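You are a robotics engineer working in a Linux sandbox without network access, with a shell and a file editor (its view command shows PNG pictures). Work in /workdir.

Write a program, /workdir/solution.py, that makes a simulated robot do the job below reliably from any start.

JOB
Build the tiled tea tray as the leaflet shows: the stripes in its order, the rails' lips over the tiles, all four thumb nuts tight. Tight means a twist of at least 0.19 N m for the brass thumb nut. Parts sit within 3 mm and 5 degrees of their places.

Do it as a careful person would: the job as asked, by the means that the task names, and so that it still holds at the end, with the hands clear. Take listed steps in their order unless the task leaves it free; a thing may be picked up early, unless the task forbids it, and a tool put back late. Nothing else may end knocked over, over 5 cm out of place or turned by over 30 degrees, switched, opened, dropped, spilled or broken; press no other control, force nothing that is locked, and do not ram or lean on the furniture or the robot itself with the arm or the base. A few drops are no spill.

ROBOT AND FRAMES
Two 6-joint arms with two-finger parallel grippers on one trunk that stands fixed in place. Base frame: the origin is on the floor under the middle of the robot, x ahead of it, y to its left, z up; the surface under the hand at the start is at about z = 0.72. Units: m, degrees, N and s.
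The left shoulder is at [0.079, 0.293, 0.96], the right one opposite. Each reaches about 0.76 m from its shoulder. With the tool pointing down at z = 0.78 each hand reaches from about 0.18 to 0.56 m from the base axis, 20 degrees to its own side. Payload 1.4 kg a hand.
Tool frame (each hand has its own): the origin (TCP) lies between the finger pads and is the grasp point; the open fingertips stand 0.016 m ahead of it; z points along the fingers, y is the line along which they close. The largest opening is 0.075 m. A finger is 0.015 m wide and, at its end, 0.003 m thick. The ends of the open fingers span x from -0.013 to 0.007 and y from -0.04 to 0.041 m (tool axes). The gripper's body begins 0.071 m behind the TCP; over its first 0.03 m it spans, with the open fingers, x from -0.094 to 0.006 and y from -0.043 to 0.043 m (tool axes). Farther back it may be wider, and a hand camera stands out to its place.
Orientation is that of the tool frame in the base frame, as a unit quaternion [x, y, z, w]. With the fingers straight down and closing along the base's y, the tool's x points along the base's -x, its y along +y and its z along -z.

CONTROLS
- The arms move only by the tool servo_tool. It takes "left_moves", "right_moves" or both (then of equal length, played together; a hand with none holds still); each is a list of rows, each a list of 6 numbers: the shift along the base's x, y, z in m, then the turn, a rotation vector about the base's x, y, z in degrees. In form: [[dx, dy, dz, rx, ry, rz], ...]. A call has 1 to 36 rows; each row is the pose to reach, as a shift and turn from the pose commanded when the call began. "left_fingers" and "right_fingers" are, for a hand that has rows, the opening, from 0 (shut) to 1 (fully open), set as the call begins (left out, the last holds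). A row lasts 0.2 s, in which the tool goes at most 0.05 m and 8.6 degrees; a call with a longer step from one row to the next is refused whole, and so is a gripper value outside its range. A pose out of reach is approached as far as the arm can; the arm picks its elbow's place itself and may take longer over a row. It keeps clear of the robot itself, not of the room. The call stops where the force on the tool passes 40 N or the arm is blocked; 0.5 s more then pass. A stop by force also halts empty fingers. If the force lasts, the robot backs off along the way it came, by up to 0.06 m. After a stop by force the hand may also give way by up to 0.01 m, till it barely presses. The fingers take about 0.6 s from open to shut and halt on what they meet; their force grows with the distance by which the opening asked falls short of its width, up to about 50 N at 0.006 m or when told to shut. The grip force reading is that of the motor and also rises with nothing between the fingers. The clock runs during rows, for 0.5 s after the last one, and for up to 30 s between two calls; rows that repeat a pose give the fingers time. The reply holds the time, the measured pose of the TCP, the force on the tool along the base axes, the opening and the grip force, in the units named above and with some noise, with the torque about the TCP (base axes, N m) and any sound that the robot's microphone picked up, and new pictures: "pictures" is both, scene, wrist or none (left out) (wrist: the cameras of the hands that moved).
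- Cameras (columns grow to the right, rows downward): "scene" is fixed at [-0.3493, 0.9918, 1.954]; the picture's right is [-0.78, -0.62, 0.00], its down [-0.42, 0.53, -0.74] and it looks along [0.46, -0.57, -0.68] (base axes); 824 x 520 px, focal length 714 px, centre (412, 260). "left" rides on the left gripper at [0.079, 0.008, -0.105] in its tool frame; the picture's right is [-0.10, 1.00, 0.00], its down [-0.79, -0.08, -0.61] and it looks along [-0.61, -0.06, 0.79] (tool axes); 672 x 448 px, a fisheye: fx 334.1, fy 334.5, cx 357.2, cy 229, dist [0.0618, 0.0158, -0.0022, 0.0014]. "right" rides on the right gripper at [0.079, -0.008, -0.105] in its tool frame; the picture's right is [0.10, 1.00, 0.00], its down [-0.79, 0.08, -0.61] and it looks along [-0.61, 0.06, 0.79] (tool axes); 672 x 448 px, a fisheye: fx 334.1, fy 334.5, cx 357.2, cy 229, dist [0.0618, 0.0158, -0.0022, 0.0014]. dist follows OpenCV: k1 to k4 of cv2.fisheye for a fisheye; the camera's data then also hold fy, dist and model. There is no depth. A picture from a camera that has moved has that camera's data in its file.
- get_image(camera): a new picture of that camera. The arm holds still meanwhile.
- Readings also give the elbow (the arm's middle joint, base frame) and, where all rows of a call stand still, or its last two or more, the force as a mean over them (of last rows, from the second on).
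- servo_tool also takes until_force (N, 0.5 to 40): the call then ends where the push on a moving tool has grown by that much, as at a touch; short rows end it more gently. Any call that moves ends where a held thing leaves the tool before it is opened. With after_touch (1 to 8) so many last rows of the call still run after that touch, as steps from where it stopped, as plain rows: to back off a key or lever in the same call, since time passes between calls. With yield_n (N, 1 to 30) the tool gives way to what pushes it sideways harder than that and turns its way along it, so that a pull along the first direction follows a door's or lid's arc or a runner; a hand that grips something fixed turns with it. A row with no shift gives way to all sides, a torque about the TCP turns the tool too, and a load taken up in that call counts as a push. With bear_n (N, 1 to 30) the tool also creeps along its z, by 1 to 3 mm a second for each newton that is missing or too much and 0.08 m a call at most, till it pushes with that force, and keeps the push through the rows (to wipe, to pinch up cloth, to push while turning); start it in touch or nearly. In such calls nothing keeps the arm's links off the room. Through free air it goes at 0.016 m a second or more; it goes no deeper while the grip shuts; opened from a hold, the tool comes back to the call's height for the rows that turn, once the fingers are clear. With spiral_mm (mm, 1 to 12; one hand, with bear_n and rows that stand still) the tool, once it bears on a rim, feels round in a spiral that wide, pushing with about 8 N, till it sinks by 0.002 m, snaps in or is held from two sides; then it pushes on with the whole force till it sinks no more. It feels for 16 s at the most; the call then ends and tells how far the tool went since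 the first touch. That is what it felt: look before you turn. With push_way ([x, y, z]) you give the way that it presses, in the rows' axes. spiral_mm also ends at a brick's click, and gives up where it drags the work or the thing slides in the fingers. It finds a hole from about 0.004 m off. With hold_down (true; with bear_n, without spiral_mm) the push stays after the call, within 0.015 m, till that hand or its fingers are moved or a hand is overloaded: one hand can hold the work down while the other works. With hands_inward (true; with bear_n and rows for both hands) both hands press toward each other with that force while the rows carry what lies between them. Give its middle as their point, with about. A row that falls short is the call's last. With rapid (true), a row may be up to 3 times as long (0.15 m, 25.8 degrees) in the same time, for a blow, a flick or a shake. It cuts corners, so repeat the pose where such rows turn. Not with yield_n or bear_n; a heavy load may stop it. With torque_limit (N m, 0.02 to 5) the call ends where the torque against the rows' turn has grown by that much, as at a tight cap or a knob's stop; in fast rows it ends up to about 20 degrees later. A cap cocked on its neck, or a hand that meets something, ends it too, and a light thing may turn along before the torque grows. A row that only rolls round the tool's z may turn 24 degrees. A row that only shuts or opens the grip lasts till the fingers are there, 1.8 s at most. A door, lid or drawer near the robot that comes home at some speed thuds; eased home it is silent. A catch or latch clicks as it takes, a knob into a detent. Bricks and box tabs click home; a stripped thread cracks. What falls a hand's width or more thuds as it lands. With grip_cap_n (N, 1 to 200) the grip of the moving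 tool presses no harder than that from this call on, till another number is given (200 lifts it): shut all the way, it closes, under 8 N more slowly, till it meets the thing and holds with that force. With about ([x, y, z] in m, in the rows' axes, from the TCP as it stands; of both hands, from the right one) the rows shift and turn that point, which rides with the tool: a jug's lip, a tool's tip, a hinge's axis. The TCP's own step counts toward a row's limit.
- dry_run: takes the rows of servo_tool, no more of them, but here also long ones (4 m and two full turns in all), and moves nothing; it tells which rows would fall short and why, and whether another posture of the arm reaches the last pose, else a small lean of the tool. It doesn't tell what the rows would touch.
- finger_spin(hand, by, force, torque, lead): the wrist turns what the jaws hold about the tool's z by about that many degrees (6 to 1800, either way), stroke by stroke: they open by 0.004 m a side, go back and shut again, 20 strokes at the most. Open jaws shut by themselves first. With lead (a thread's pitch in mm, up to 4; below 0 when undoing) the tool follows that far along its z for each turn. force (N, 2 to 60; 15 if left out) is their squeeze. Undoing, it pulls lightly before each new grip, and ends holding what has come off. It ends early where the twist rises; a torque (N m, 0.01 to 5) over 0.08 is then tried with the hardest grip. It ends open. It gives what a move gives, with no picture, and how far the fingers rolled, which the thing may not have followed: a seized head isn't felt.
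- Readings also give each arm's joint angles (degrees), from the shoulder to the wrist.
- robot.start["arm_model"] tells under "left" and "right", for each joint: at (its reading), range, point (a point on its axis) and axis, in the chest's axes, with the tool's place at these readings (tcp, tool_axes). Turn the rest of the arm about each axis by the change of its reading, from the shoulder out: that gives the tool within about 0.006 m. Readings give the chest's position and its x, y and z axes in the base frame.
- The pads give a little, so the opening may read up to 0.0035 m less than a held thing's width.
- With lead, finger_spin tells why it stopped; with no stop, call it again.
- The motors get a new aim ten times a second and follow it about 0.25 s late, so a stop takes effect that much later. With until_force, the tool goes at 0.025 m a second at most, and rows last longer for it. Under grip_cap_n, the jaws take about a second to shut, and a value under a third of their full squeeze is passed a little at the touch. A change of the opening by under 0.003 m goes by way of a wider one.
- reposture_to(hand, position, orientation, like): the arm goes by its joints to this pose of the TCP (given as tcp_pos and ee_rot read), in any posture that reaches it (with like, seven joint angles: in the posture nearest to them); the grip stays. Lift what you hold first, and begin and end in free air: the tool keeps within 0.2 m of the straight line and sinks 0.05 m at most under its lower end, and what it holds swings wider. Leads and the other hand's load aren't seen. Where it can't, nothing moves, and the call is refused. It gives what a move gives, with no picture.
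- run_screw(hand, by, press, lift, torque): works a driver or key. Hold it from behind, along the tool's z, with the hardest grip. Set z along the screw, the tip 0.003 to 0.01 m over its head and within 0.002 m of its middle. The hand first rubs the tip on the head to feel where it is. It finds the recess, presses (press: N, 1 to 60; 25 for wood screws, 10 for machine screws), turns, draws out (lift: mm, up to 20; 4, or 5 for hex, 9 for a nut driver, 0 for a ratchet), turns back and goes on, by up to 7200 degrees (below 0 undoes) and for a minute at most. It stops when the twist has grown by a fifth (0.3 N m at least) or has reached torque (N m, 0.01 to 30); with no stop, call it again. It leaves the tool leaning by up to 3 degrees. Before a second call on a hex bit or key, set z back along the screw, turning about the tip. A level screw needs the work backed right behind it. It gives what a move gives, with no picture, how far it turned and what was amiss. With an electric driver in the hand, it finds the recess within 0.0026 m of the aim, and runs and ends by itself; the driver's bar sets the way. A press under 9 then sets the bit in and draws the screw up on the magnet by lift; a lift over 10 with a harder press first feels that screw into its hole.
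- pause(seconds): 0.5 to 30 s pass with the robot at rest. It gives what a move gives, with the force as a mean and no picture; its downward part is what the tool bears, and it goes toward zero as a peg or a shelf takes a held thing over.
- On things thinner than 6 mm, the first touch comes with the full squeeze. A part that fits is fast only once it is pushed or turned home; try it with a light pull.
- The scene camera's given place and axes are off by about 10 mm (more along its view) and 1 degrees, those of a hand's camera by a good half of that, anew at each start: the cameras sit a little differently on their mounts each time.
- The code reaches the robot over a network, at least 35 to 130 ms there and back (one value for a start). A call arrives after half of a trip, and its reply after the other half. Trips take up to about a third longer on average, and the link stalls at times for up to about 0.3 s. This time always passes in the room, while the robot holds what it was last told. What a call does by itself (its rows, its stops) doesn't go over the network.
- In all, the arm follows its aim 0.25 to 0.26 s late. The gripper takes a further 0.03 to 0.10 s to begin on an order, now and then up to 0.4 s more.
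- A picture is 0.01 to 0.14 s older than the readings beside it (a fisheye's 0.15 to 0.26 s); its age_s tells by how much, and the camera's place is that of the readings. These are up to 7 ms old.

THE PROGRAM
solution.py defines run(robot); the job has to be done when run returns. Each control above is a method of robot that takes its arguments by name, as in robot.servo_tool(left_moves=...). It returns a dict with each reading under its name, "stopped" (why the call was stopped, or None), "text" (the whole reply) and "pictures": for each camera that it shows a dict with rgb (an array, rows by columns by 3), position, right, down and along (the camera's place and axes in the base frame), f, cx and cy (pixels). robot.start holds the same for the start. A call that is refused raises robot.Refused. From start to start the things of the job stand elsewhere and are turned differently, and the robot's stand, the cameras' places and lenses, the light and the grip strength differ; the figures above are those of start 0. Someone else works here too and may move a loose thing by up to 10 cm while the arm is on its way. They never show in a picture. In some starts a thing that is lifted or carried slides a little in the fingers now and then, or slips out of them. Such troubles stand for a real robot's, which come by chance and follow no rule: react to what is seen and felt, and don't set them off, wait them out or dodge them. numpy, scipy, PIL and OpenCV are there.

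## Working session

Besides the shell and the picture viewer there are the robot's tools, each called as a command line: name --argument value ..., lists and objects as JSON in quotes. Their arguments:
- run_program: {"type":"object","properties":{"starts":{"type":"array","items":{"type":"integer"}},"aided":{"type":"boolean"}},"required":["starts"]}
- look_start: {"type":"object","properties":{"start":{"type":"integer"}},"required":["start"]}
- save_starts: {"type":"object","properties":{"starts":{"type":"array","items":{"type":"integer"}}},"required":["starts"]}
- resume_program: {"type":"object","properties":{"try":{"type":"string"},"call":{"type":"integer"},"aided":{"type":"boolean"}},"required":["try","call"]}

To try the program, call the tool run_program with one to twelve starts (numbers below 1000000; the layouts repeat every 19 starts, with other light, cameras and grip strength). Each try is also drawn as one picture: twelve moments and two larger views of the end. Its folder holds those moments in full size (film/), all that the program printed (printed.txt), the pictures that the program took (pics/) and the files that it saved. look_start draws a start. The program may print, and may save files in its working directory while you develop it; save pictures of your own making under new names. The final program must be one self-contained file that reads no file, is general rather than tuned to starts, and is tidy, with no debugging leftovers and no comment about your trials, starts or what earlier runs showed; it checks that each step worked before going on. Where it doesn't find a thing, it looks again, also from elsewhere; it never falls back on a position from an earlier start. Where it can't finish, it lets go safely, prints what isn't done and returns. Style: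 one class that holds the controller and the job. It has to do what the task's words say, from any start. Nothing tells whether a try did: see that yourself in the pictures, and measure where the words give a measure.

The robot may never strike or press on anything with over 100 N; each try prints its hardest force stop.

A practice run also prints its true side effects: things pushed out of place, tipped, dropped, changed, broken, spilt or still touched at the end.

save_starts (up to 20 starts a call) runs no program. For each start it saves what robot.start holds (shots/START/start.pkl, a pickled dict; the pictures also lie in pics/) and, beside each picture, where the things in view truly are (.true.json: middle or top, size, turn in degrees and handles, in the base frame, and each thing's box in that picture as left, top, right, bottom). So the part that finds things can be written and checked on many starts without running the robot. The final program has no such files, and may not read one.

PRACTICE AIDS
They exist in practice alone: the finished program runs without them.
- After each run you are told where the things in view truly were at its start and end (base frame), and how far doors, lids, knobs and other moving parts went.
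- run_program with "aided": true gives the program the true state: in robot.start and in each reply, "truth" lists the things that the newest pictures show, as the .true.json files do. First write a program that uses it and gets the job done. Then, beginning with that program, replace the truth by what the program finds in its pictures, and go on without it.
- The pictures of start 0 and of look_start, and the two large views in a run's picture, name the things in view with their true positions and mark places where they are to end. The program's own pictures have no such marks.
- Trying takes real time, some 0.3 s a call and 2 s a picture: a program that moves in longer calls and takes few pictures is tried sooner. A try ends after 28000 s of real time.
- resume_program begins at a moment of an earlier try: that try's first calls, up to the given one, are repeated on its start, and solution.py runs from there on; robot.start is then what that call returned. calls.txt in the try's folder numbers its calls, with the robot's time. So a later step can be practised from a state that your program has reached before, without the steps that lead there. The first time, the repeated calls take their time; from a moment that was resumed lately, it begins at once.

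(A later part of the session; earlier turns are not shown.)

```bash
cd /workdir; cat src/g_handling.py
```

```text
    # ------------------------------------------------------------ looking

    def others(self, *parts):
        """Everything that the hand could meet, apart from those parts."""
        held = [arm.held for arm in self.arms.values()]
        return without(self.things() + self.mats + self.clutter + self.snags, *parts, *held)

    def over_board(self, pose, margin=0.0):
        return (np.abs(apply(inverse(self.board.pose), pose[:3, 3])[:2]) < self.board.size[:2] / 2 + margin).all()

    def look(self, arm, reply=None, focus=None, at_board=None, firm=False):
        """Corrects the tool's pose on a picture, and measures the held part and the parts nearby.
        The focus is a part that may lie a few millimetres off; its merit is noted.  A firm look
        keeps close to the last one that wasn't, as it must where the hand's load hides much."""
        reply = reply or self.move(arm, rest=2, picture=True)
        old = self.tool(arm)  #dbg
        arm.fix = arm.sure_fix if firm else np.eye(4)
        view, tool = self.view_of(arm, reply), self.tool(arm)
        if arm.held:
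            self.fit_held(arm, view)
            mask_part(view, arm.held)
        if at_board is None:
            at_board = firm or self.over_board(focus.pose if focus else tool, 0.01)
        pivot = np.r_[tool[:2, 3], TABLE + 0.02]
        around = [thing for thing in without(self.things(), arm.held)
                  if norm(thing.pose[:3, 3] - pivot) < 0.2 + thing.size[0] / 2 + (thing is self.board)]
        near = [thing for thing in around if self.over_board(thing.pose) == at_board]
        anchors = [thing for thing in near if thing.play < 0.5 or not at_board]
        freedom = freedom_of(1, 1, 0.4, 0.12, 0.12, 0.15) if firm else freedom_of(2, 2, 1.2, 0.3, 0.3, 0.4)
        camera = movable(view, freedom, pivot)
        share = register(view, anchors, around, freedom, pivot, 8 if firm else 12)
        if firm and share is not None and share < 0.42:
            dbg('firm look fails', share)  #dbg
            return self.look(arm, at_board=True)
        if at_board and not firm and share is not None:
            self.follow_board(view, camera[3], share, anchors, around, pivot)
        if focus:
            focus.merit = fit_loose([view], focus, self.others(focus), without(around, focus), 2.0, 12)
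            settle_part(focus, self.others(focus))
        unsure = [part for part in near if part.play > 0]
        free = [movable(part, part_freedom(part)) for part in unsure]
        polish([view], near, [camera, *free], without(around, *near), (2.0, 1.3, 1.0))
        for part, _, _, before in free:
            if part is not focus and (part.play < 0.5 or clearness([view], part, without(around, part)) < 0.5):
                part.pose = before
        arm.fix = view.pose @ inverse(true_tool(arm.foot, arm.errors, arm.read) @ arm.mount)
        arm.sure_fix = arm.sure_fix if firm else arm.fix
        if arm.held:
            arm.held.pose = self.tool(arm) @ arm.grip
        dbg_look(self, arm, view, old, focus, around, share, firm)  #dbg
        return view

    def follow_board(self, view, expected, share, anchors, around, pivot):
        """A view that is farther from its expected pose than the arm errs means that the board has slid."""
        random = np.random.default_rng(0)
        for _ in range(8):
            if share < 0.54:
                start = nudged(expected, freedom_of(5, 5, 2, 0.5, 0.5, 1) @ random.normal(size=6), pivot)
                wide = Record(**dict(vars(view), pose=start))
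                register(wide, anchors, around, freedom_of(6, 6, 2, 0.5, 0.5, 2), pivot, 30)
                better = register(wide, anchors, around, freedom_of(2, 2, 2, 0.6, 0.6, 0.6), pivot, 6) or 0.0
                dbg('wide register', share, better)  #dbg
                if better > max(share + 0.08, 0.45):
                    view.pose, share = wide.pose, better
        if share < 0.38:
            self.lost = self.board
            raise RuntimeError('the board is not where it was')
        step = difference(expected, view.pose, pivot) * (1, 1, 0, 0, 0, 1)
        if share > 0.5 and (norm(step[:2]) > 0.004 or abs(step[5]) > DEG):
            dbg('board slid', mmdeg(step))  #dbg
            slide = nudged(np.eye(4), 0.8 * step, pivot)
            view.pose = slide @ view.pose
            self.shift_board(slide)

    def shift_board(self, motion):
        """Notes that the board has moved, with all that lies on it."""
        for thing in [thing for thing in self.things() if self.over_board(thing.pose)]:
            thing.pose = motion @ thing.pose

    def fit_held(self, arm, view):
        """Measures how the held part sits in the fingers: as it was gripped, or else as it has slid."""
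        part, tool = arm.held, self.tool(arm)
        pivot, turns, tries = apply(tool, (0, 0, TIP - 0.003)), part.kind != 'nut', []
        for grip, slide, swing, reach in ((arm.first_grip, 1.2, 1.0, 9), (arm.grip, 5.0, 5.0, 24)):
            part.pose = tool @ grip
            shift_to_edges([view], part, [], freedom_of(slide, 0.3, 0.4 * slide, 0, swing, 0.4 * turns, axes=part.pose), reach, pivot)
            freedom = freedom_of(1.2, 0.3, 0.5, 0.2, 0.8, 0.4 * turns, axes=part.pose)
            polish([view], [part], [movable(part, freedom, pivot)])
            tries.append((clearness([view], part, []) - 0.08 * len(tries), part.pose))
            if tries[0][0] > 0.65:
                break
        part.merit, part.pose = max(tries, key=lambda attempt: attempt[0])
        arm.grip = inverse(tool) @ part.pose

    # ------------------------------------------------------------ planning

    def strain(self, arm, part, pose, grips, play=None):
        """What each grip costs the arm on the part at that pose (infinite where it can't be had), and
        the best turn of the part for it.  With a play, the open hand must also stay clear of things."""
        turns = symmetries(part)
        tools = pose @ turns[:, None] @ grips
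        room = np.minimum(self.room(arm, tools), self.room(arm, raised(tools, HOVER)) + 3 * DEG)
        roll = self.postures(arm, tools)[0][..., 5]
        costs = np.maximum(1 - room / (12 * DEG), 0) * 2 + (roll / 2) ** 2 + (self.stretch(arm, tools) / (8 * DEG)) ** 2
        costs[room < 1.5 * DEG] = np.inf
        if play:
            turn, grip = np.nonzero(np.isfinite(costs))
            costs[turn, grip] += np.where(grips_clear(part, pose @ turns[turn], grips[grip], play, self.others(part)), 0, np.inf)
        return costs.min(0), turns[costs.argmin(0)]

    def carries(self, arm, part, start, goal, grips, careful=True):
        """The cheapest way for the arm to take the part from one pose to another, or None."""
        costs, turns = self.strain(arm, part, start, grips.poses, careful * PLAY)
        good = np.flatnonzero(np.isfinite(costs))
        if not len(good):
            return None
        more, last = self.strain(arm, part, goal, grips.ends[good], careful * PLAY / 2)
        total = grips.costs[good] + costs[good] + more
        best = total.argmin()
        if np.isinf(total[best]):
            return None
        return Record(arm=arm, cost=total[best], turn=turns[good[best]], last=last[best],
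                      grip=grips.poses[good[best]], hold=grips.holds[good[best]])

    def cheapest(self, part, start, goal, grips, careful=True):
        plans = [self.carries(arm, part, start, goal, grips, careful) for arm in self.workers]
        return min(filter(None, plans), key=lambda plan: plan.cost, default=None)

    def staging_spots(self, part):
        """Level poses on the board where the part may be put down for a new grip."""
        things, spots = self.others(part), []
        yaws = (0,) if part.kind == 'nut' else np.arange(0, 2 * np.pi / len(symmetries(part)), 15 * DEG)
        for u, v, yaw in itertools.product(np.arange(-0.1, 0.11, 0.025), (-0.035, 0, 0.035), yaws):
            spot = level_spot(part, *apply(self.board.pose, (u, v, 0))[:2], yaw_of(self.board.pose) + yaw, things)
            if spot is not None and spot[2, 3] < TABLE + FLOOR + TILE_HEIGHT + 0.002:
                spots.append(spot)
        return spots

    def plan_carry(self, part, goal):
        """The next carry on the part's way to the goal: there at once, or to a spot for a new grip.
        A tipped part is rolled there so far that it will fall on its underside."""
        grips = grips_on(part)
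        square = some_grips(grips, grips.square)
        if part.kind == 'tile':
            square.ends = np.array([dip(pose) @ pose for pose in square.poses])
        direct = None if leans(part) or part.tipped else self.cheapest(part, part.pose, goal, square)
        if direct:
            direct.spot = None
            if direct.cost < 4.5:
                return direct
        costs = np.min([self.strain(arm, part, part.pose, grips.poses, PLAY)[0] for arm in self.workers], 0) + grips.costs
        order = np.argsort(costs)[:min(np.isfinite(costs).sum(), 80)]
        if not len(order):
            return None
        first, routes = some_grips(grips, order), []
        roll = raised(about(0, 55 * DEG), 0.003 + 0.4 * part.size[1]) if part.tipped else np.eye(4)
        for spot in self.staging_spots(part):
            legs = [self.cheapest(part, part.pose, spot @ roll, first, False), self.cheapest(part, spot, goal, square, False)]
            if all(legs):
                routes.append((legs[0].cost + legs[1].cost + 6 * norm((spot - self.board.pose)[:2, 3]), spot))
        for cost, spot in sorted(routes, key=lambda route: route[0])[:20]:
            if direct and direct.cost < cost + 2.5:
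                break
            plan = self.cheapest(part, part.pose, spot @ roll, first)
            if plan and self.cheapest(part, spot, goal, square):
                plan.spot = spot @ roll
                return plan
        return direct

    # ------------------------------------------------------------ picking and putting

    def hover(self, part, plan):
        """Brings the open hand over the part and measures it.  Tells whether the plan still holds."""
        before, goal = part.pose, raised(part.pose @ plan.turn @ plan.grip, HOVER)
        self.look(plan.arm, self.travel(plan.arm, goal, gap=opening(part, plan.grip), rest=3, picture=True), part)
        if part.merit < 0.35:
            self.lost = part
            raise RuntimeError(f'the {part.kind} is not where it was')
        step, pose = difference(part.pose, before), raised(part.pose @ plan.turn, MM)
        clear = grips_clear(part, pose[None], plan.grip[None], PLAY - MM / 2, self.others(part))[0]
        return clear and norm(step[:3]) < 0.007 and norm(step[3:]) < 8 * DEG

    def descend(self, arm, grasp, depth):
        """Lowers the open hand to the grasp.  Tells whether it gets deep enough: the fingers may
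        come to rest on the ground a little early, but not on the top of anything."""
        self.move(arm, raised(grasp, 0.012), grasp, pace=0.4, rest=2)
        for index in range(3):
            step = difference(grasp, self.tool(arm))
            resting = difference(arm.read, arm.command)[2] > 0.0035 and arm.force[2] > 6
            if resting or norm(step[:2]) < 0.0015 and abs(step[2]) < 0.0006:
                break
            self.correct(arm, grasp)
        return depth + difference(grasp, self.tool(arm))[2] > 0.0015

    def pick(self, part, plan):
        """Grips the part below the hand as planned, and lifts it clear."""
        arm, width, grasp = plan.arm, grip_width(part), part.pose @ plan.turn @ plan.grip
        tips = apply(grasp, [(0, way * arm.gap / 2, TIP) for way in (-1, 1)])
        along = apply(inverse(part.pose), tips)[:, 0].mean()
        top = apply(part.pose, (along, 0, part.size[2] / 2))[2] + part.size[2] / 2
        if not self.descend(arm, grasp, top - tips[:, 2].mean()):
            self.lost = part
            self.snags += [block('snag', rigid(tip), [box(0.003, 0.003, 0, 0.004)]) for tip in tips]
            raise RuntimeError(f'something beside the {part.kind} is in the way of the fingers')
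        self.move(arm, gap=0, rest=3)
        dbg('gripped', name_of(part), 'gap', arm.gap / MM, 'of', width / MM)  #dbg
        if not width - 0.004 < arm.gap < width + 0.012:
            self.lost = part
            raise RuntimeError(f'the fingers missed the {part.kind}')
        planned = inverse(plan.turn @ plan.grip)
        slip = difference(inverse(self.tool(arm)) @ part.pose, planned) * (1, 0, 1, 0, 1, 0)
        arm.first_grip = nudged(inverse(plan.turn @ plan.hold), slip)
        arm.held, arm.grip, arm.picked_at = part, arm.first_grip, self.tool(arm)
        part.place, part.play, part.sure, self.snags = None, 1.5, True, []
        self.move(arm, raised(self.tool(arm), 0.015), pace=0.25)

    def offer(self, arm, place, height=0.0):
        """The tool's pose that holds the part so high over a place on the board."""
        return raised(self.board.pose @ place @ inverse(arm.grip), height)

    def miss(self, part, place, height=0.0):
        """How far a part is from so high over its place: shifts and turns along its own axes."""
        return difference(inverse(raised(self.board.pose @ place, height)) @ part.pose, np.eye(4))

    def bring(self, arm, place, height):
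        """Carries the held part to so high over the place, and looks."""
        self.look(arm, self.travel(arm, self.offer(arm, place, height), rest=3, picture=True), at_board=True)
        if arm.held.merit < 0.25:
            raise RuntimeError(f'the {arm.held.kind} sits askew in the fingers')

    def hold_at(self, arm, place, height, pace=0.3):
        """Takes the held part a short way, to so high over the place, and looks."""
        self.look(arm, self.move(arm, self.offer(arm, place, height), pace=pace, rest=3, picture=True), firm=True)

    def line_up(self, arm, place, height, tolerances, tries=6):
        """Brings the held part from nearly to just so high over the place.  Tells whether it comes
        within about the tolerances (mm along, across and up)."""
        lever = arm.held.size[0] / 2 * (arm.held.kind != 'nut')
        for index in range(tries + 1):
            off = np.abs(self.miss(arm.held, place, height))
            dbg('line_up', mmdeg(self.miss(arm.held, place, height)))  #dbg
            if (off[:3] + lever * np.array([0, 0.7 * off[5], 0.5 * off[4]]) < np.multiply(tolerances, MM + index * MM / 7)).all():
                return True
            if index == tries or index > 1 and norm(difference(arm.read, arm.command)[:2]) > 0.009:
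                return False
            self.look(arm, self.correct(arm, self.offer(arm, place, height), picture=True), firm=True)

    def release(self, arm, place, play=PLAY, rise=HOVER):
        """Lets go over the place, lifts the hand and measures where the part has come to lie."""
        part, arm.held = arm.held, None
        self.move(arm, gap=grip_width(part) + 2 * play, rest=2)
        part.pose = flat_pose(*part.pose[:2, 3], TABLE + place[2, 3], yaw_of(part.pose))
        here = self.tool(arm)
        reply = self.move(arm, raised(here, 0.008), self.lifted(arm, here, here[2, 3] + rise), pace=0.5, rest=3, picture=True)
        self.look(arm, reply, part, at_board=True)

    def stage(self, arm, place):
        """Lays the held part down on the board; it is let go a little higher if its pose is in doubt."""
        self.look(arm, self.travel(arm, self.offer(arm, place, 0.018), rest=3, picture=True), at_board=True)
        doubt = arm.held.kind == 'nut' or arm.held.merit < 0.3 or self.room(arm, self.offer(arm, place)) < 0
        if doubt:
            arm.grip = arm.first_grip
        self.move(arm, self.offer(arm, place, 0.003 if doubt else 0.0005), pace=0.2, rest=2, may_stop=True)
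        self.release(arm, place)

    def tip_over(self, arm, pose):
        """Lets go of the held part in that rolled pose, and draws the fingers out from under it."""
        part, goal = arm.held, pose @ inverse(arm.grip)
        self.travel(arm, raised(goal, 0.012), rest=3)
        self.move(arm, goal, pace=0.2, rest=2, may_stop=True)
        arm.held, back = None, goal @ rigid((0, 0, -0.022))
        self.move(arm, gap=grip_width(part) + 0.006, rest=2)
        self.move(arm, back, raised(back, HOVER), pace=0.3)

    def advance(self, part, place, height):
        """One step toward holding the part so high over its place on the board.  If it is the last,
        returns the arm and the place, turned as the part will lie."""
        plan = self.plan_carry(part, raised(self.board.pose @ place, height))
        if plan is None:
            self.make_reachable(part)
        elif self.hover(part, plan):
            dbg_plan(part, plan)  #dbg
            turn = plan.last @ inverse(plan.turn)
            self.pick(part, plan)
            if plan.spot is None:
                return plan.arm, place @ turn
            if part.tipped:
                self.tip_over(plan.arm, plan.spot @ turn)
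            else:
                self.stage(plan.arm, inverse(self.board.pose) @ plan.spot @ turn)
            if part.tipped or part.kind == 'nut' and part.merit < 0.68:
                self.find_again(part)
        return None

    def make_reachable(self, part):
        """Rakes a part that no hand can grip, or else takes a nearer neighbour out of the way."""
        if self.rake(part):
            return
        around = apply(part.pose, footprint(part, 0.035))
        neighbours = [other for other in self.parts if other.place is None and other.kind == part.kind
                      and self.remoteness(other) < self.remoteness(part) and ground_height(around, [other]).max() > TABLE]
        if not neighbours:
            self.lost = part
            raise RuntimeError(f'the {part.kind} is out of reach')
        other = neighbours[0]
        plan = self.cheapest(other, other.pose, raised(other.pose, HOVER), some_grips(grips_on(other), slice(None)))
        if plan is None:
            self.make_reachable(other)
        elif self.hover(other, plan):
            self.pick(other, plan)
            self.put_aside(plan.arm)

    def fetch(self, name, place, height=0.0):
        """Gets a part of that kind and colour into a hand, as advance() tells it."""
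        for _ in range(14):
            holding = self.advance(self.choose(*name), place, height)
            if holding:
                return holding
        raise RuntimeError(f'no grip on the {name[0]} serves')

    # ------------------------------------------------------------ pushing

    def ease(self, part, pose, grips):
        """How far from its limits an arm stays in the best grip that it has room for on the part there."""
        poses = np.repeat(pose @ symmetries(part), len(grips), 0)
        grips = np.tile(grips, (len(symmetries(part)), 1, 1))
        room = np.max([self.room(arm, poses @ grips) for arm in self.workers
                       if arm is self.nearest_arm(pose) or self.distance(arm, pose) < 0.7], 0)
        best = np.argsort(-room)[:min(100, (room > 0).sum())]
        return room[best[grips_clear(part, poses[best], grips[best], PLAY, self.others(part))]].max(initial=0.0)

    def rake(self, part):
        """Makes the first of up to three pushes after which the part can be gripped, if there are such."""
        grips, things = grips_on(part).poses, self.others(part)
        offsets = np.abs(grips @ (0, 0, TIP, 1))[:, 0]
        grips = grips[offsets > offsets.max() - 0.012]
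        best, needed = None, min(self.ease(part, part.pose, grips), 5 * DEG) - DEG
        for levels in ([(0.3, 0.6, 1)], [(0.5, 1)] * 2, [(1,), (1,), (0.5, 1)]):
            routes = [[]]
            for shares in levels:
                routes = [route + [push] for route in routes
                          for push in pushes_on(part, route[-1].pose if route else part.pose, things, shares)
                          if route or self.plan_push(part, *push.stroke)]
            rated = [(min(self.ease(part, route[-1].pose, grips), 14 * DEG)
                      - sum(2 * DEG + 0.3 * push.stroke[2] for push in route), route) for route in routes]
            for merit, route in sorted(rated, key=lambda pair: -pair[0]):
                if merit > needed and all(self.plan_push(part, *push.stroke) for push in route[1:]):
                    best, needed = route, merit
            if best and needed > 4 * DEG:
                break
        if best:
            dbg('RAKE', name_of(part), where(part.pose), 'merit', needed / DEG, *[where(push.pose) for push in best])  #dbg
            self.push(part, *best[0].stroke)
            part.pose = best[0].pose
            self.find_again(part)
        return bool(best)

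    def plan_push(self, part, point, way, distance, tip_height):
        """The cheapest arm and tool pose with which to push the part from that point, or None."""
        poses, costs = push_poses(part, point, way, tip_height)
        path = [rigid(way * along + UP * up) for along, up in ((-PLAY, 0), (distance, 0), (distance / 2, 0), (-PLAY, 0.016))]
        plans = []
        for arm in self.workers:
            room = np.min([self.room(arm, shift @ poses) for shift in path], 0)
            total = np.where(room > DEG, costs + 2 * np.maximum(1 - room / (12 * DEG), 0), np.inf)
            good = np.argsort(total)[:min(40, np.isfinite(total).sum())]
            for shift in path[:3]:
                good = good[hand_clear(shift @ poses[good], 0.0, self.others(part))]
            plans += [Record(arm=arm, pose=poses[index], cost=total[index]) for index in good[:1]]
        return min(plans, key=lambda plan: plan.cost, default=None)

    def push(self, part, point, way, distance, tip_height, tries=3):
        """Pushes a part with the shut fingers, harder with each try and without bearing down on it.
        The point is on its upper edge.  Returns how far the fingers have pushed."""
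        plan = self.plan_push(part, point, way, distance, tip_height)
        if plan is None:
            raise RuntimeError(f'the fingers can not get at the {part.kind}')
        arm, seen = plan.arm, part.pose
        dbg('PUSH', name_of(part), arm.side, point * 1000, way, distance / MM, 'cost', plan.cost)  #dbg

        def at(along, up=0.0):
            moved = (apply(part.pose @ inverse(seen), point) - point) * (1, 1, 0)
            return rigid(moved + way * along + UP * up) @ plan.pose

        reply = self.travel(arm, at(-PLAY, 0.016), gap=0, rest=3, picture=True)
        self.look(arm, reply, part if part.play > 0.5 else None, self.over_board(part.pose, 0.01))
        if 0 < part.merit < 0.2 and part.place is None:
            self.lost = part
            raise RuntimeError(f'the {part.kind} is not where it was')
        self.move(arm, at(-PLAY), pace=0.25, rest=2)
        self.correct(arm, at(-PLAY))
        self.move(arm, at(distance), pace=0.15, rest=2)
        for index in range(tries + 1):
            pushed = difference(self.tool(arm), at(0))[:3] @ way
            if index == tries or pushed > distance - MM or norm(arm.force) > MOST_PUSH:
                break
            self.correct(arm, at(distance, max(arm.force[2] - 3, 0) / STIFFNESS))
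        self.move(arm, at(pushed - 0.004), at(pushed - 0.006, 0.016), pace=0.3)
        return pushed
```

```bash
cd /workdir; cat src/d_arm.py; cat w/v.py; cat w/d4.py; cat w/b1.py; cat w/l.sh; nproc; free -g
```

```text
# ---------------------------------------------------------------- the arms
# Joints: azimuth, shoulder, elbow, wrist pitch, wrist lean and roll.  All of this takes stacks.

DOWN = np.diag([-1.0, 1.0, -1.0, 1.0])
SHOULDER_OUT, UPPER_ARM, FOREARM, ELBOW_STRAIGHT = 0.020, 0.264, 0.2522, 13.75 * DEG
WRIST, HAND, TCP_ASIDE = 0.0739, 0.1665, 0.0442
JOINT_LOW = np.array([-120, -12, 27, -60, -60, -113]) * DEG
JOINT_HIGH = np.array([120, 105, 152, 82, 60, 113]) * DEG
ELBOW_EASY = 40 * DEG  # with a straighter elbow, the hand sags for some seconds after a move
# Spread of an arm's errors: joint offsets, wrist sag, pose of its foot and of its tool, arm sag.
ARM_ERRORS = np.r_[np.full(6, 3.5 * DEG), 0.5 * DEG, 0.3 * DEG, np.full(3, 0.01), np.full(3, 0.6 * DEG),
                   np.full(3, 0.002), np.full(3, 0.4 * DEG), np.full(2, 0.6 * DEG)]


def about(axis, angle):
    angle = np.asarray(angle, float)
    pose = np.tile(np.eye(4), angle.shape + (1, 1))
    i, j = (axis + 1) % 3, (axis + 2) % 3
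    pose[..., i, i] = pose[..., j, j] = np.cos(angle)
    pose[..., j, i], pose[..., i, j] = np.sin(angle), -np.sin(angle)
    return pose


def tool_pose(position, yaw=0.0, tilt=0.0, lean=0.0):
    """Fingers down; tilt points them away from the camera, lean to one side."""
    return rigid(position) @ about(2, yaw) @ about(0, lean) @ about(1, -tilt) @ DOWN


def forward(joints):
    """The tool's pose in the frame of the arm's foot."""
    azimuth, shoulder, elbow, pitch, lean, roll = np.moveaxis(joints, -1, 0)
    return (about(2, azimuth) @ rigid((SHOULDER_OUT, 0, 0)) @ about(1, shoulder) @ rigid((0, 0, UPPER_ARM))
            @ about(1, elbow - ELBOW_STRAIGHT) @ rigid((0, 0, FOREARM)) @ about(1, pitch + ELBOW_STRAIGHT - np.pi)
            @ rigid((0, 0, -WRIST)) @ about(0, lean) @ about(2, roll) @ rigid((-TCP_ASIDE, 0, -HAND)) @ DOWN)


def backward(pose):
    """The joints for a tool pose.  Out of reach, the elbow goes on past straight."""
    wrist = pose[..., :3, 3] - TCP_ASIDE * pose[..., :3, 0] - HAND * pose[..., :3, 2]
    azimuth = np.arctan2(wrist[..., 1], wrist[..., 0])
    turn = about(2, -azimuth) @ pose @ DOWN
    slant = np.arctan2(turn[..., 0, 2], turn[..., 2, 2])
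    out = norm(wrist[..., :2]) + WRIST * np.sin(slant) - SHOULDER_OUT
    up = wrist[..., 2] + WRIST * np.cos(slant)
    cosine = (out ** 2 + up ** 2 - UPPER_ARM ** 2 - FOREARM ** 2) / (2 * UPPER_ARM * FOREARM)
    bend = np.arccos(np.clip(cosine, -1, 1)) - 3 * np.maximum(cosine - 1, 0)
    shoulder = np.arctan2(out, up) - np.arctan2(FOREARM * np.sin(bend), UPPER_ARM + FOREARM * np.cos(bend))
    elbow = bend + ELBOW_STRAIGHT
    return np.stack([azimuth, shoulder, elbow, slant + np.pi - shoulder - elbow,
                     -np.arcsin(np.clip(turn[..., 1, 2], -1, 1)), np.arctan2(turn[..., 1, 0], turn[..., 1, 1])], -1)


def joint_offsets(errors, joints):
    offsets = np.zeros_like(joints) + errors[:6]
    upper, fore = np.sin(joints[..., 1]), np.sin(joints[..., 1:3].sum(-1) - ELBOW_STRAIGHT)
    hand = np.sin(joints[..., 1:4].sum(-1))
    offsets[..., 1] += errors[20] * (upper + 0.6 * fore + 0.15 * hand - 1)
    offsets[..., 2] += errors[21] * (fore + 0.25 * hand - 1)
    offsets[..., 3] += errors[6] * hand
    offsets[..., 4] -= errors[7] * np.sin(joints[..., 4])
    return offsets


def true_tool(foot, errors, read):
    """Where the tool truly is when it reads like that."""
    joints = backward(inverse(foot) @ read)
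    return (foot @ rigid(errors[8:11], errors[11:14]) @ forward(joints + joint_offsets(errors, joints))
            @ rigid(errors[14:17], errors[17:20]))


def joints_for(foot, errors, tool):
    """The joints, as read and as they truly are, that put the tool there."""
    joints = backward(inverse(foot @ rigid(errors[8:11], errors[11:14])) @ tool
                      @ inverse(rigid(errors[14:17], errors[17:20])))
    return joints - joint_offsets(errors, joints), joints


def joint_room(joints):
    """The least distance of any joint from its limit; negative beyond it."""
    return np.minimum(joints - JOINT_LOW, JOINT_HIGH - joints).min(-1)


def stand_room(foot, read):
    """How far the gripper and its camera stay from the box round the robot's stand, which no arm enters."""
    x, y, z = np.moveaxis(read[..., :3, :] @ np.array([(-0.037, 0, -0.057, 1), (0.086, 0, -0.133, 1)]).T, -2, 0)
    beyond = np.maximum(np.stack([x - 0.142, np.abs(y) - 0.417, z - foot[2, 3] + 0.106], -1), 0)
    return (norm(beyond) - (0.09, 0.035)).min(-1)


def path_between(start, goal, pace):
    """Poses for the rows of a move, in the foot's frame.  The wrist swings round the foot, so that
    the way stays within reach, and a level load stays level."""
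    def numbers(pose):
        wrist = pose[:3, 3] - TCP_ASIDE * pose[:3, 0] - HAND * pose[:3, 2]
        azimuth = np.arctan2(wrist[1], wrist[0])
        turn = about(2, -azimuth) @ pose @ DOWN
        return np.array([azimuth, norm(wrist[:2]), pose[2, 3], np.arctan2(-turn[0, 1], turn[1, 1]),
                         np.arctan2(turn[2, 0], turn[2, 2]), np.arcsin(turn[2, 1])])

    def pose_at(share):
        azimuth, radius, height, yaw, tilt, lean = first + share * (last - first)
        pose = tool_pose((0, 0, 0), azimuth + yaw, tilt, lean)
        pose[:3, 3] = radius * about(2, azimuth)[:3, 0] + TCP_ASIDE * pose[:3, 0] + HAND * pose[:3, 2]
        pose[2, 3] = height
        drawn_in = np.tile(pose, (100, 1, 1))
        drawn_in[:, :3, 3] -= np.outer(0.002 * np.arange(100), about(2, azimuth)[:3, 0])
        joints = backward(drawn_in)
        joints = joints[np.argmax(joints[:, 2] > JOINT_LOW[2] - 7 * DEG)]
        pose = forward(np.clip(joints, JOINT_LOW - 7 * DEG, JOINT_HIGH + 4 * DEG))
        return raised(pose, height - pose[2, 3])

    first, last = numbers(start), numbers(goal)
    count = 6
    for margin in (1.0, 1.1, 1.1):
        poses = [pose_at(share) for share in np.linspace(0, 1, count + 1)]
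        steps = np.array([difference(b, a) for a, b in zip(poses, poses[1:])])
        longest = max(norm(steps[:, :3]).max() / 0.044, norm(steps[:, 3:]).max() / (7.5 * DEG), 1e-6) / pace
        if margin > 1 and longest < margin:
            break
        count = int(np.ceil(count * longest))
    return [pose_at((index + 1) / count) for index in range(count)]
"python w/v.py run call[:x0,y0,w,h] ... [-s scale] [-n]  -> w/a.png"
from lib import *
def looks(run):
    out={}; f=open(rundir(run)+'/looks.pkl','rb')
    while True:
        try: r=pickle.load(f); out[r[0]]=r
        except EOFError: return out
def look_view(run,n,R=None,L=None):
    R=R or replies(run,[n]); L=L or looks(run)
    _,side,pose,wood,tool,gap,things=L[n]
    view=make_view(R[n][2]['pictures'][side],pose,wood); mask_hand(view,tool,gap)
    return view,[make_part(*t) for t in things],tool
if __name__=='__main__':
    a=sys.argv[1:]; scale=1.4; plain='-n' in a; cols=2
    if plain: a.remove('-n')
    if '-s' in a: i=a.index('-s'); scale=float(a[i+1]); del a[i:i+2]
    if '-c' in a: i=a.index('-c'); cols=int(a[i+1]); del a[i:i+2]
    ims=[]; run=None
    for c in a:
        if 'start' in c: run=c; continue
        n=int(c.split(':')[0]); R=replies(run,range(n,n+6)); n=next(k for k in range(n,n+6) if R[k][2]['pictures']); L=looks(run) if os.path.exists(rundir(run)+'/looks.pkl') else {}
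        if n in L:
            view,parts,tool=look_view(run,n,R,L); im=draw(view,[] if plain else parts,scale,mask=False,gain=120)
        else: im=cv2.resize(list(R[n][2]['pictures'].values())[0]['rgb'][...,::-1],None,fx=scale,fy=scale,interpolation=cv2.INTER_CUBIC)
        if ':' in c:
            x,y,w,h=[int(int(v)*scale) for v in c.split(':')[1].split(',')]; im=im[y:y+h,x:x+w]
        im=np.ascontiguousarray(im); cv2.putText(im,str(n),(5,20),0,.7,(255,0,255),2); ims.append(im)
    cv2.imwrite('w/a.png',mont(ims,min(cols,len(ims))))
from b1 import *
import re
rows=[]
for d in sorted(glob.glob('/workdir/runs/0[12][019]_*')):
    run=os.path.basename(d)
    if run[:3] not in ('019','020','021'): continue
    L=open(d+'/log.txt').read()
    for k in (19,21):
        try: b,_=state(run,'step%d'%k)
        except IndexError: continue
        nut=make_part('nut',pose=b.board.pose@NUT_SEATS[k-18]); nut.place=NUT_SEATS[k-18]
        arm,grips=b.plan_stroke(nut)
        if not len(grips): continue
        st=b.stretch(arm,nut.pose@grips)/DEG
        seg=L.split('STEP %d '%k)[1].split('STEP')[0]
        if ' NUT 0' not in seg: continue
        seg=seg.split(' NUT 0',1)[1]
        lags=np.array([[float(x) for x in m.split()] for m in re.findall(r'lag \[(.*?)\]',seg)])
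        if not len(lags): continue
        tilt=np.arccos(-grips[0][2,2])/DEG
        rows.append((st.max(),run,k,round(tilt),len(grips),st[[0,len(st)//2,-1]].round(1),lags[:,2].max(),np.percentile(norm(lags[:,:3]),90).round(1)))
for r in sorted(rows,key=lambda r:-r[0])[:32]: print(*r[1:])
from lib import *
def state(run,pat):
    n,st,ex=pickle.load(open(sorted(glob.glob('/workdir/runs/%s/st/*%s*.pkl'%(run,pat)))[0],'rb'))
    b=TrayBuilder.__new__(TrayBuilder); b.snags=[]; vars(b).update(st)
    b.slid=getattr(b,"slid",0.)
    for p in b.things(): p.sure=getattr(p,"sure",False); p.tipped=getattr(p,"tipped",False); p.sided=getattr(p,"sided",p.kind=="rail")
    return b,ex
def crop(view,p,r=70,s=2.2):
    u=project(view,np.array([p]))[0].astype(int); im=np.pad(view.image[...,::-1],((r+300,r+300),(r+300,r+300),(0,0)))
    u=np.clip(u,-299,900); return cv2.resize(im[u[1]+300:u[1]+300+2*r,u[0]+300:u[0]+300+2*r] if u[1]<740 else im[:2*r,:2*r],None,fx=s,fy=s,interpolation=cv2.INTER_CUBIC)
if __name__=='__main__':
    rows=[]
    for run,pats,p in (('015_start97',('0162_scan','0177_scan'),(.614,.097,.725)),('015_start95',('step9',),(.662,.246,.725))):
        ims=[]
        if run.endswith('97'):
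            for pat in pats:
                b,(views,place)=state(run,pat); ims+=[crop(v,p,110,1.4) for v in views]
        else:
            b,(sightings,shots)=state(run,'shots')
            views=best_views([b.develop(s) for s in sightings+shots],np.array(p),4); ims=[crop(v,p,110,1.4) for v in views]
        rows.append(np.hstack((ims+[0*ims[0]]*4)[:4]))
    cv2.imwrite('/workdir/w/a.png',np.vstack(rows))
# l.sh RUN from to
awk -v a=$2 -v b=$3 '$1>=a && $1<=b' /workdir/runs/$1/log.txt | sed -E 's/^ *([0-9]+) +[0-9.]+ +/\1 /; s/-0\.0/0/g; s/0\.0/0/g; s/ +/ /g' | cut -c1-${4:-175}
2
               total        used        free      shared  buff/cache   available
Mem:               3           0           2           0           1           3
Swap:              0           0           0
```

```bash
cd /workdir; grep -n "STEP\|TROUBLE" runs/021_start153/log.txt | tail -22; bash w/l.sh 021_start153 536 560 150 | grep -v "^[0-9]* *servo\|lag" | head -50; grep -n "def clearness" -A22 src/*.py; grep -n "def shift_to_edges" -A22 src/*.py
```

```text
167:  62  160.9 STEP 4 tile 4
200:  76  183.2 STEP 5 tile 5
232:  89  207.1 STEP 6 tile 6
298: 123  275.4 STEP 7 tile 7
352: 150  323.2 STEP 8 tile 8
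396: 168  352.2 STEP 9 tile 9
453: 197  400.1 STEP 10 tile 10
566: 259  559.1 STEP 11 tile 11
602: 274  585.0 STEP 12 tile 12
648: 296  629.9 STEP 13 the check of the tiles
669: 300  646.0 STEP 14 the front rail
925: 389  774.8 TROUBLE the rail does not go over its studs
990: 423  860.4 STEP 15 the back rail
1036: 443  908.6 STEP 16 the left bar
1075: 460  952.0 STEP 17 the right bar
1114: 477  994.9 STEP 18 nut 1
1215: 527 1140.7 STEP 19 nut 2
1390: 613 1431.2 TROUBLE a nut does not get tight
1421: 631 1466.7 STEP 20 nut 3
1497: 676 1550.8 TROUBLE a nut has left its stud
2011: 824 1883.0 TROUBLE a nut does not get tight
2091: 847 1933.5 STEP 21 nut 4
536 firm [-0.3 2.3 -0.5 0 -0.1 0.1] fix [-0.9 1.3 -0.7 0.4 -0.2 0] share 0.65 held 0.46 [-0.2 1.1 20.1] [0.1 0.3 -75.0]
536 line_up [2.1 -0.7 -0.6 0 0.2 0.6]
537 firm [0.6 -0.3 -0.1 0 0 0.1] fix [-0.3 1.1 -0.8 0.4 -0.2 0.1] share 0.64 held 0.43 [-0.4 1.1 20.3] [0.3 0 -75.0]
537 line_up [0.5 -0.1 -1.3 0.3 0.2 0.2]
538 firm [-0.2 -0.2 0.3 0.1 0 0] fix [-0.5 0.9 -0.5 0.5 -0.1 0.2] share 0.63 held 0.48 [-0.1 0.9 19.9] [-0.1 0.6 -75.0]
538 PECK nut aim [0 0 0.4] at [-0.7 0.9 -6.6 0.4 -0.9 0.6] ends [-6.6] [ True]
539 STROKE right 15 17
540 look [-0.7 -0.3 0.1 -0.1 0.1 0.1] fix [-1.2 0.5 -0.4 0.4 0 0.2] share 0.57
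540 NUT 0.78 [-0.1 0.1 6.2]
542 look [0.3 0.1 0.4 0 0 -0.2] fix [-0.9 0.7 -0.1 0.3 0 0] share 0.61
542 NUT 0.49 [0 0 6.2]
544 look [0.3 0.4 -0.2 0.1 0.2 0] fix [-0.6 1.1 -0.2 0.4 0.1 0] share 0.62
544 NUT 0.43 [0 0 6.2]
546 look [-0.3 -0.5 0.5 -0.1 -0.2 0] fix [-1.0 0.6 0.2 0.3 -0.1 0] share 0.61
546 NUT 0.34 [0 0 6.2]
548 look [-0.2 -0.2 -0.4 0 0.1 0] fix [-1.1 0.4 -0.2 0.4 0 0] share 0.61
548 NUT 0.24 [0 0 6.2]
550 look [0.3 0.5 -0.3 -0.1 -0.1 0] fix [-0.9 0.9 -0.5 0.3 -0.1 0] share 0.61
550 NUT 0.17 [0 0 6.2]
552 look [-0.1 0.2 0.5 0.1 0.1 0.1] fix [-0.9 1.1 -0.1 0.3 0.1 0.1] share 0.60
552 NUT 0.14 [0 0 6.2]
554 look [0.2 0 -0.1 -0.1 -0.1 -0.1] fix [-0.8 1.2 -0.2 0.2 0 0] share 0.61
554 NUT 0.12 [0 0 6.2]
556 look [0.2 -0.4 0 0 0 0.1] fix [-0.6 0.8 -0.2 0.2 0 0] share 0.61
556 NUT 0.11 [0 0 6.2]
558 look [0 -0.1 0.1 0.1 0 0] fix [-0.6 0.7 -0.1 0.3 0.1 0.1] share 0.61
558 NUT 0.10 [0 0 6.2]
560 look [-0.4 0 -0.6 0 0 -0.1] fix [-1.0 0.7 -0.7 0.3 0.1 -0.1] share 0.61
560 NUT 0.10 [0 0 6.2]
src/e_search.py:239:def clearness(views, part, others):
src/e_search.py-240-    """From 0 to 1: how clearly the part shows in the views where it is thought to lie."""
src/e_search.py-241-    groups = support(views, part, others)
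src/e_search.py-242-    if 0 not in groups or groups[0][1] < 8:
src/e_search.py-243-        return 0.0
src/e_search.py-244-    if part.kind == 'nut':
src/e_search.py-245-        return groups[0][0]
src/e_search.py-246-    ends = [share for group, (share, count) in groups.items() if group > 0 and count >= 3]
src/e_search.py-247-    return float(np.sqrt(groups[0][0] * np.mean(ends or [0.3])))
src/e_search.py-248-
src/e_search.py-249-
src/e_search.py-250-def shift_to_edges(views, part, others, freedom, reach, pivot=None):
src/e_search.py-251-    edges = [edge for edge in (measure(view, part, others, reach) for view in views) if edge]
src/e_search.py-252-    if edges:
src/e_search.py-253-        pivot = part.pose[:3, 3] if pivot is None else pivot
src/e_search.py-254-        part.pose = nudged(part.pose, search_step(edges, pivot, freedom, reach), pivot)
src/e_search.py-255-
src/e_search.py-256-
src/e_search.py-257-def brass_of(things):
src/e_search.py-258-    """The things' brass, a little enlarged: studs, handles and nuts."""
src/e_search.py-259-    first, margin = {'board': -len(STUDS), 'bar': 1, 'nut': 0}, np.outer((-0.0025, 0.0025), np.ones(3))
src/e_search.py-260-    return [block('brass', thing.pose, thing.boxes[first[thing.kind]:] + margin) for thing in things if thing.kind in first]
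src/e_search.py-261-
src/e_search.py:250:def shift_to_edges(views, part, others, freedom, reach, pivot=None):
src/e_search.py-251-    edges = [edge for edge in (measure(view, part, others, reach) for view in views) if edge]
src/e_search.py-252-    if edges:
src/e_search.py-253-        pivot = part.pose[:3, 3] if pivot is None else pivot
src/e_search.py-254-        part.pose = nudged(part.pose, search_step(edges, pivot, freedom, reach), pivot)
src/e_search.py-255-
src/e_search.py-256-
src/e_search.py-257-def brass_of(things):
src/e_search.py-258-    """The things' brass, a little enlarged: studs, handles and nuts."""
src/e_search.py-259-    first, margin = {'board': -len(STUDS), 'bar': 1, 'nut': 0}, np.outer((-0.0025, 0.0025), np.ones(3))
src/e_search.py-260-    return [block('brass', thing.pose, thing.boxes[first[thing.kind]:] + margin) for thing in things if thing.kind in first]
src/e_search.py-261-
src/e_search.py-262-
src/e_search.py-263-def brass_window(view, centre, known):
src/e_search.py-264-    """Lines of sight round a point, each with its vote from -1 to 1 for brass other than the known."""
src/e_search.py-265-    sight, steps = unit(centre - view.pose[:3, 3]), np.arange(-0.021, 0.0211, 0.0014)
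src/e_search.py-266-    right = unit(np.cross(view.pose[:3, 1], sight))
src/e_search.py-267-    offsets = (steps[:, None, None] * np.cross(sight, right) + steps[:, None] * right).reshape(-1, 3)
src/e_search.py-268-    pixels = project(view, centre + offsets)
src/e_search.py-269-    colour = log_colour(balanced(view, sample(view.image, pixels)))
src/e_search.py-270-    votes = np.clip((-colour[:, 2] - colour[:, 1] / 2 - 0.5) / 0.15, -1, 1)
src/e_search.py-271-    votes *= sample(view.clear, pixels, True) * (colour[:, 0] > -2.3) * (colour[:, 0] < 0.4)
src/e_search.py-272-    rays = unit(centre + offsets - view.pose[:3, 3])
```

```bash
cd /workdir; grep " NUT [0-9-]" runs/021_start153/log.txt | sed -E 's/ +/ /g' | cut -c1-70 | paste - - - | head -60
```

```text
 491 1025.1 NUT 0.70 [0.2 -0.1 6.2]	 493 1028.8 NUT 0.58 [0.2 -0.1 6.2]	 495 1036.9 NUT 0.60 [0.2 -0.1 5.8]
 497 1044.6 NUT 0.59 [0.2 -0.1 5.4]	 499 1052.9 NUT 0.58 [0.1 -0.0 5.0]	 501 1060.0 NUT 0.58 [0.2 -0.0 4.5]
 503 1068.3 NUT 0.59 [0.2 -0.0 4.1]	 505 1076.4 NUT 0.60 [0.2 -0.1 3.6]	 507 1084.3 NUT 0.60 [0.1 -0.1 3.1]
 509 1091.8 NUT 0.59 [0.2 -0.1 2.7]	 511 1099.5 NUT 0.61 [0.2 -0.1 2.1]	 513 1107.6 NUT 0.57 [0.2 -0.1 1.7]
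 515 1116.5 NUT 0.64 [0.2 -0.1 1.2]	 517 1124.7 NUT 0.59 [0.2 -0.1 1.0]	 519 1128.8 NUT 0.62 [0.1 -0.1 0.9]
 527 1140.7 NUT 0.77 [-0.1 0.2 0.6]	 540 1170.1 NUT 0.78 [-0.1 0.1 6.2]	 542 1173.5 NUT 0.49 [0.0 0.0 6.2]
 544 1180.4 NUT 0.43 [0.0 0.0 6.2]	 546 1187.8 NUT 0.34 [0.0 0.0 6.2]	 548 1195.1 NUT 0.24 [0.0 0.0 6.2]
 550 1202.2 NUT 0.17 [0.0 0.0 6.2]	 552 1209.8 NUT 0.14 [0.0 0.0 6.2]	 554 1217.0 NUT 0.12 [0.0 0.0 6.2]
 556 1224.1 NUT 0.11 [0.0 0.0 6.2]	 558 1232.0 NUT 0.10 [0.0 0.0 6.2]	 560 1239.5 NUT 0.10 [0.0 0.0 6.2]
 562 1247.1 NUT 0.09 [0.0 0.0 6.2]	 564 1254.2 NUT 0.09 [0.0 0.0 6.2]	 566 1261.7 NUT 0.09 [0.0 0.0 6.2]
 568 1269.3 NUT 0.08 [0.0 0.0 6.2]	 570 1276.3 NUT 0.09 [0.0 0.0 6.2]	 572 1283.2 NUT 0.08 [0.0 0.0 6.2]
 574 1290.3 NUT 0.09 [0.0 0.0 6.2]	 576 1297.4 NUT 0.08 [0.0 0.0 6.2]	 578 1304.4 NUT 0.09 [0.0 0.0 6.2]
 580 1311.5 NUT 0.09 [0.0 0.0 6.2]	 582 1318.6 NUT 0.08 [0.0 0.0 6.2]	 584 1325.7 NUT 0.08 [0.0 0.0 6.2]
 586 1333.0 NUT 0.10 [0.0 0.0 6.2]	 588 1340.2 NUT 0.09 [0.0 0.0 6.2]	 590 1347.3 NUT 0.09 [0.0 0.0 6.2]
 592 1354.3 NUT 0.08 [0.0 0.0 6.2]	 594 1361.5 NUT 0.09 [0.0 0.0 6.2]	 596 1368.8 NUT 0.09 [0.0 0.0 6.2]
 598 1376.0 NUT 0.09 [0.0 0.0 6.2]	 600 1382.9 NUT 0.09 [0.0 0.0 6.2]	 602 1390.5 NUT 0.08 [0.0 0.0 6.2]
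 604 1397.5 NUT 0.08 [0.0 0.0 6.2]	 606 1404.6 NUT 0.07 [0.0 0.0 6.2]	 608 1412.0 NUT 0.09 [0.0 0.0 6.2]
 610 1419.2 NUT 0.09 [0.0 0.0 6.2]	 612 1426.3 NUT 0.09 [0.0 0.0 6.2]	 616 1438.6 NUT 0.79 [0.2 0.0 0.6]
 618 1442.1 NUT 0.45 [0.0 0.0 0.6]	 620 1449.0 NUT 0.45 [0.0 0.0 0.6]	 622 1453.2 NUT 0.45 [0.0 0.0 0.6]
 631 1466.7 NUT 0.78 [0.2 -0.1 0.8]	 676 1550.8 NUT 0.02 [0.0 0.0 5.7]	 681 1563.9 NUT 0.04 [0.0 0.0 0.0]
 683 1567.1 NUT 0.09 [0.0 0.0 0.0]	 685 1574.1 NUT 0.14 [0.0 0.0 0.0]	 687 1580.7 NUT 0.10 [0.0 0.0 0.0]
 689 1586.9 NUT 0.14 [0.0 0.0 0.0]	 691 1593.3 NUT 0.11 [0.0 0.0 0.0]	 707 1617.2 NUT 0.12 [0.0 0.0 0.0]
 709 1623.5 NUT 0.10 [0.0 0.0 0.0]	 711 1629.9 NUT 0.15 [0.0 0.0 0.0]	 713 1635.7 NUT 0.12 [0.0 0.0 0.0]
 729 1659.2 NUT 0.11 [0.0 0.0 0.0]	 731 1665.8 NUT 0.07 [0.0 0.0 0.0]	 733 1672.9 NUT 0.13 [0.0 0.0 0.0]
 735 1679.3 NUT 0.15 [0.0 0.0 0.0]	 751 1703.4 NUT 0.11 [0.0 0.0 0.0]	 753 1708.6 NUT 0.56 [-0.1 -0.0 2.1]
 755 1714.8 NUT 0.63 [0.0 -0.1 2.8]	 757 1721.2 NUT 0.62 [0.1 -0.2 2.7]	 773 1745.4 NUT 0.65 [0.1 -0.2 2.6]
 775 1751.8 NUT 0.64 [0.1 -0.2 2.4]	 777 1758.5 NUT 0.65 [0.1 -0.2 2.3]	 779 1765.0 NUT 0.59 [0.2 -0.2 2.1]
 781 1771.5 NUT 0.66 [0.1 -0.2 2.0]	 783 1778.0 NUT 0.66 [0.1 -0.2 1.7]	 785 1784.8 NUT 0.57 [0.1 -0.2 1.5]
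 787 1790.3 NUT 0.63 [0.2 -0.2 1.5]	 803 1814.0 NUT 0.59 [0.1 -0.2 1.5]	 805 1820.5 NUT 0.62 [0.1 -0.1 1.2]
 807 1827.7 NUT 0.64 [0.2 -0.1 1.0]	 809 1834.0 NUT 0.67 [0.2 -0.2 0.9]	 811 1840.2 NUT 0.64 [0.1 -0.1 0.7]
 813 1847.4 NUT 0.64 [0.1 -0.1 0.5]	 815 1853.7 NUT 0.67 [0.2 -0.2 0.3]	 817 1859.8 NUT 0.63 [0.3 -0.1 0.3]
 819 1865.8 NUT 0.66 [0.2 -0.1 0.1]	 821 1872.1 NUT 0.67 [0.2 -0.2 -0.1]	 823 1879.0 NUT 0.65 [0.2 -0.1 -0.1]
 827 1889.2 NUT 0.03 [0.0 0.0 0.0]	 829 1892.6 NUT 0.62 [0.2 -0.1 0.0]	 831 1899.5 NUT 0.63 [0.2 -0.2 0.0]
 833 1905.5 NUT 0.64 [0.2 -0.1 0.0]	 835 1911.8 NUT 0.64 [0.2 -0.2 0.0]	 837 1918.6 NUT 0.67 [0.2 -0.2 0.1]
 847 1933.5 NUT 0.02 [0.0 0.0 0.1]	 871 1988.9 NUT 0.79 [-0.1 -0.0 6.1]	 873 1992.4 NUT 0.66 [-0.0 -0.3 5.8]
 875 1999.5 NUT 0.68 [-0.1 -0.3 5.4]	 877 2006.9 NUT 0.72 [-0.1 -0.3 5.1]	 879 2014.1 NUT 0.70 [-0.0 -0.3 4.8]
 881 2021.2 NUT 0.71 [-0.1 -0.3 4.3]	 883 2028.5 NUT 0.71 [-0.1 -0.3 3.8]	 885 2035.7 NUT 0.66 [-0.0 -0.3 3.5]
 887 2042.8 NUT 0.68 [-0.1 -0.3 3.0]	 889 2050.6 NUT 0.70 [-0.1 -0.3 2.6]	 891 2057.5 NUT 0.73 [-0.1 -0.3 2.3]
 893 2064.7 NUT 0.70 [-0.1 -0.3 1.7]	 895 2071.9 NUT 0.69 [-0.2 -0.3 1.4]	 897 2079.0 NUT 0.74 [-0.1 -0.2 1.0]
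 899 2086.9 NUT 0.73 [-0.2 -0.2 0.9]	 901 2094.2 NUT 0.77 [-0.2 -0.3 0.8]	 903 2102.9 NUT 0.72 [-0.2 -0.2 0.8]
 905 2110.0 NUT 0.72 [-0.2 -0.2 0.9]	 913 2122.2 NUT 0.89 [-0.3 -0.1 0.8]	
```

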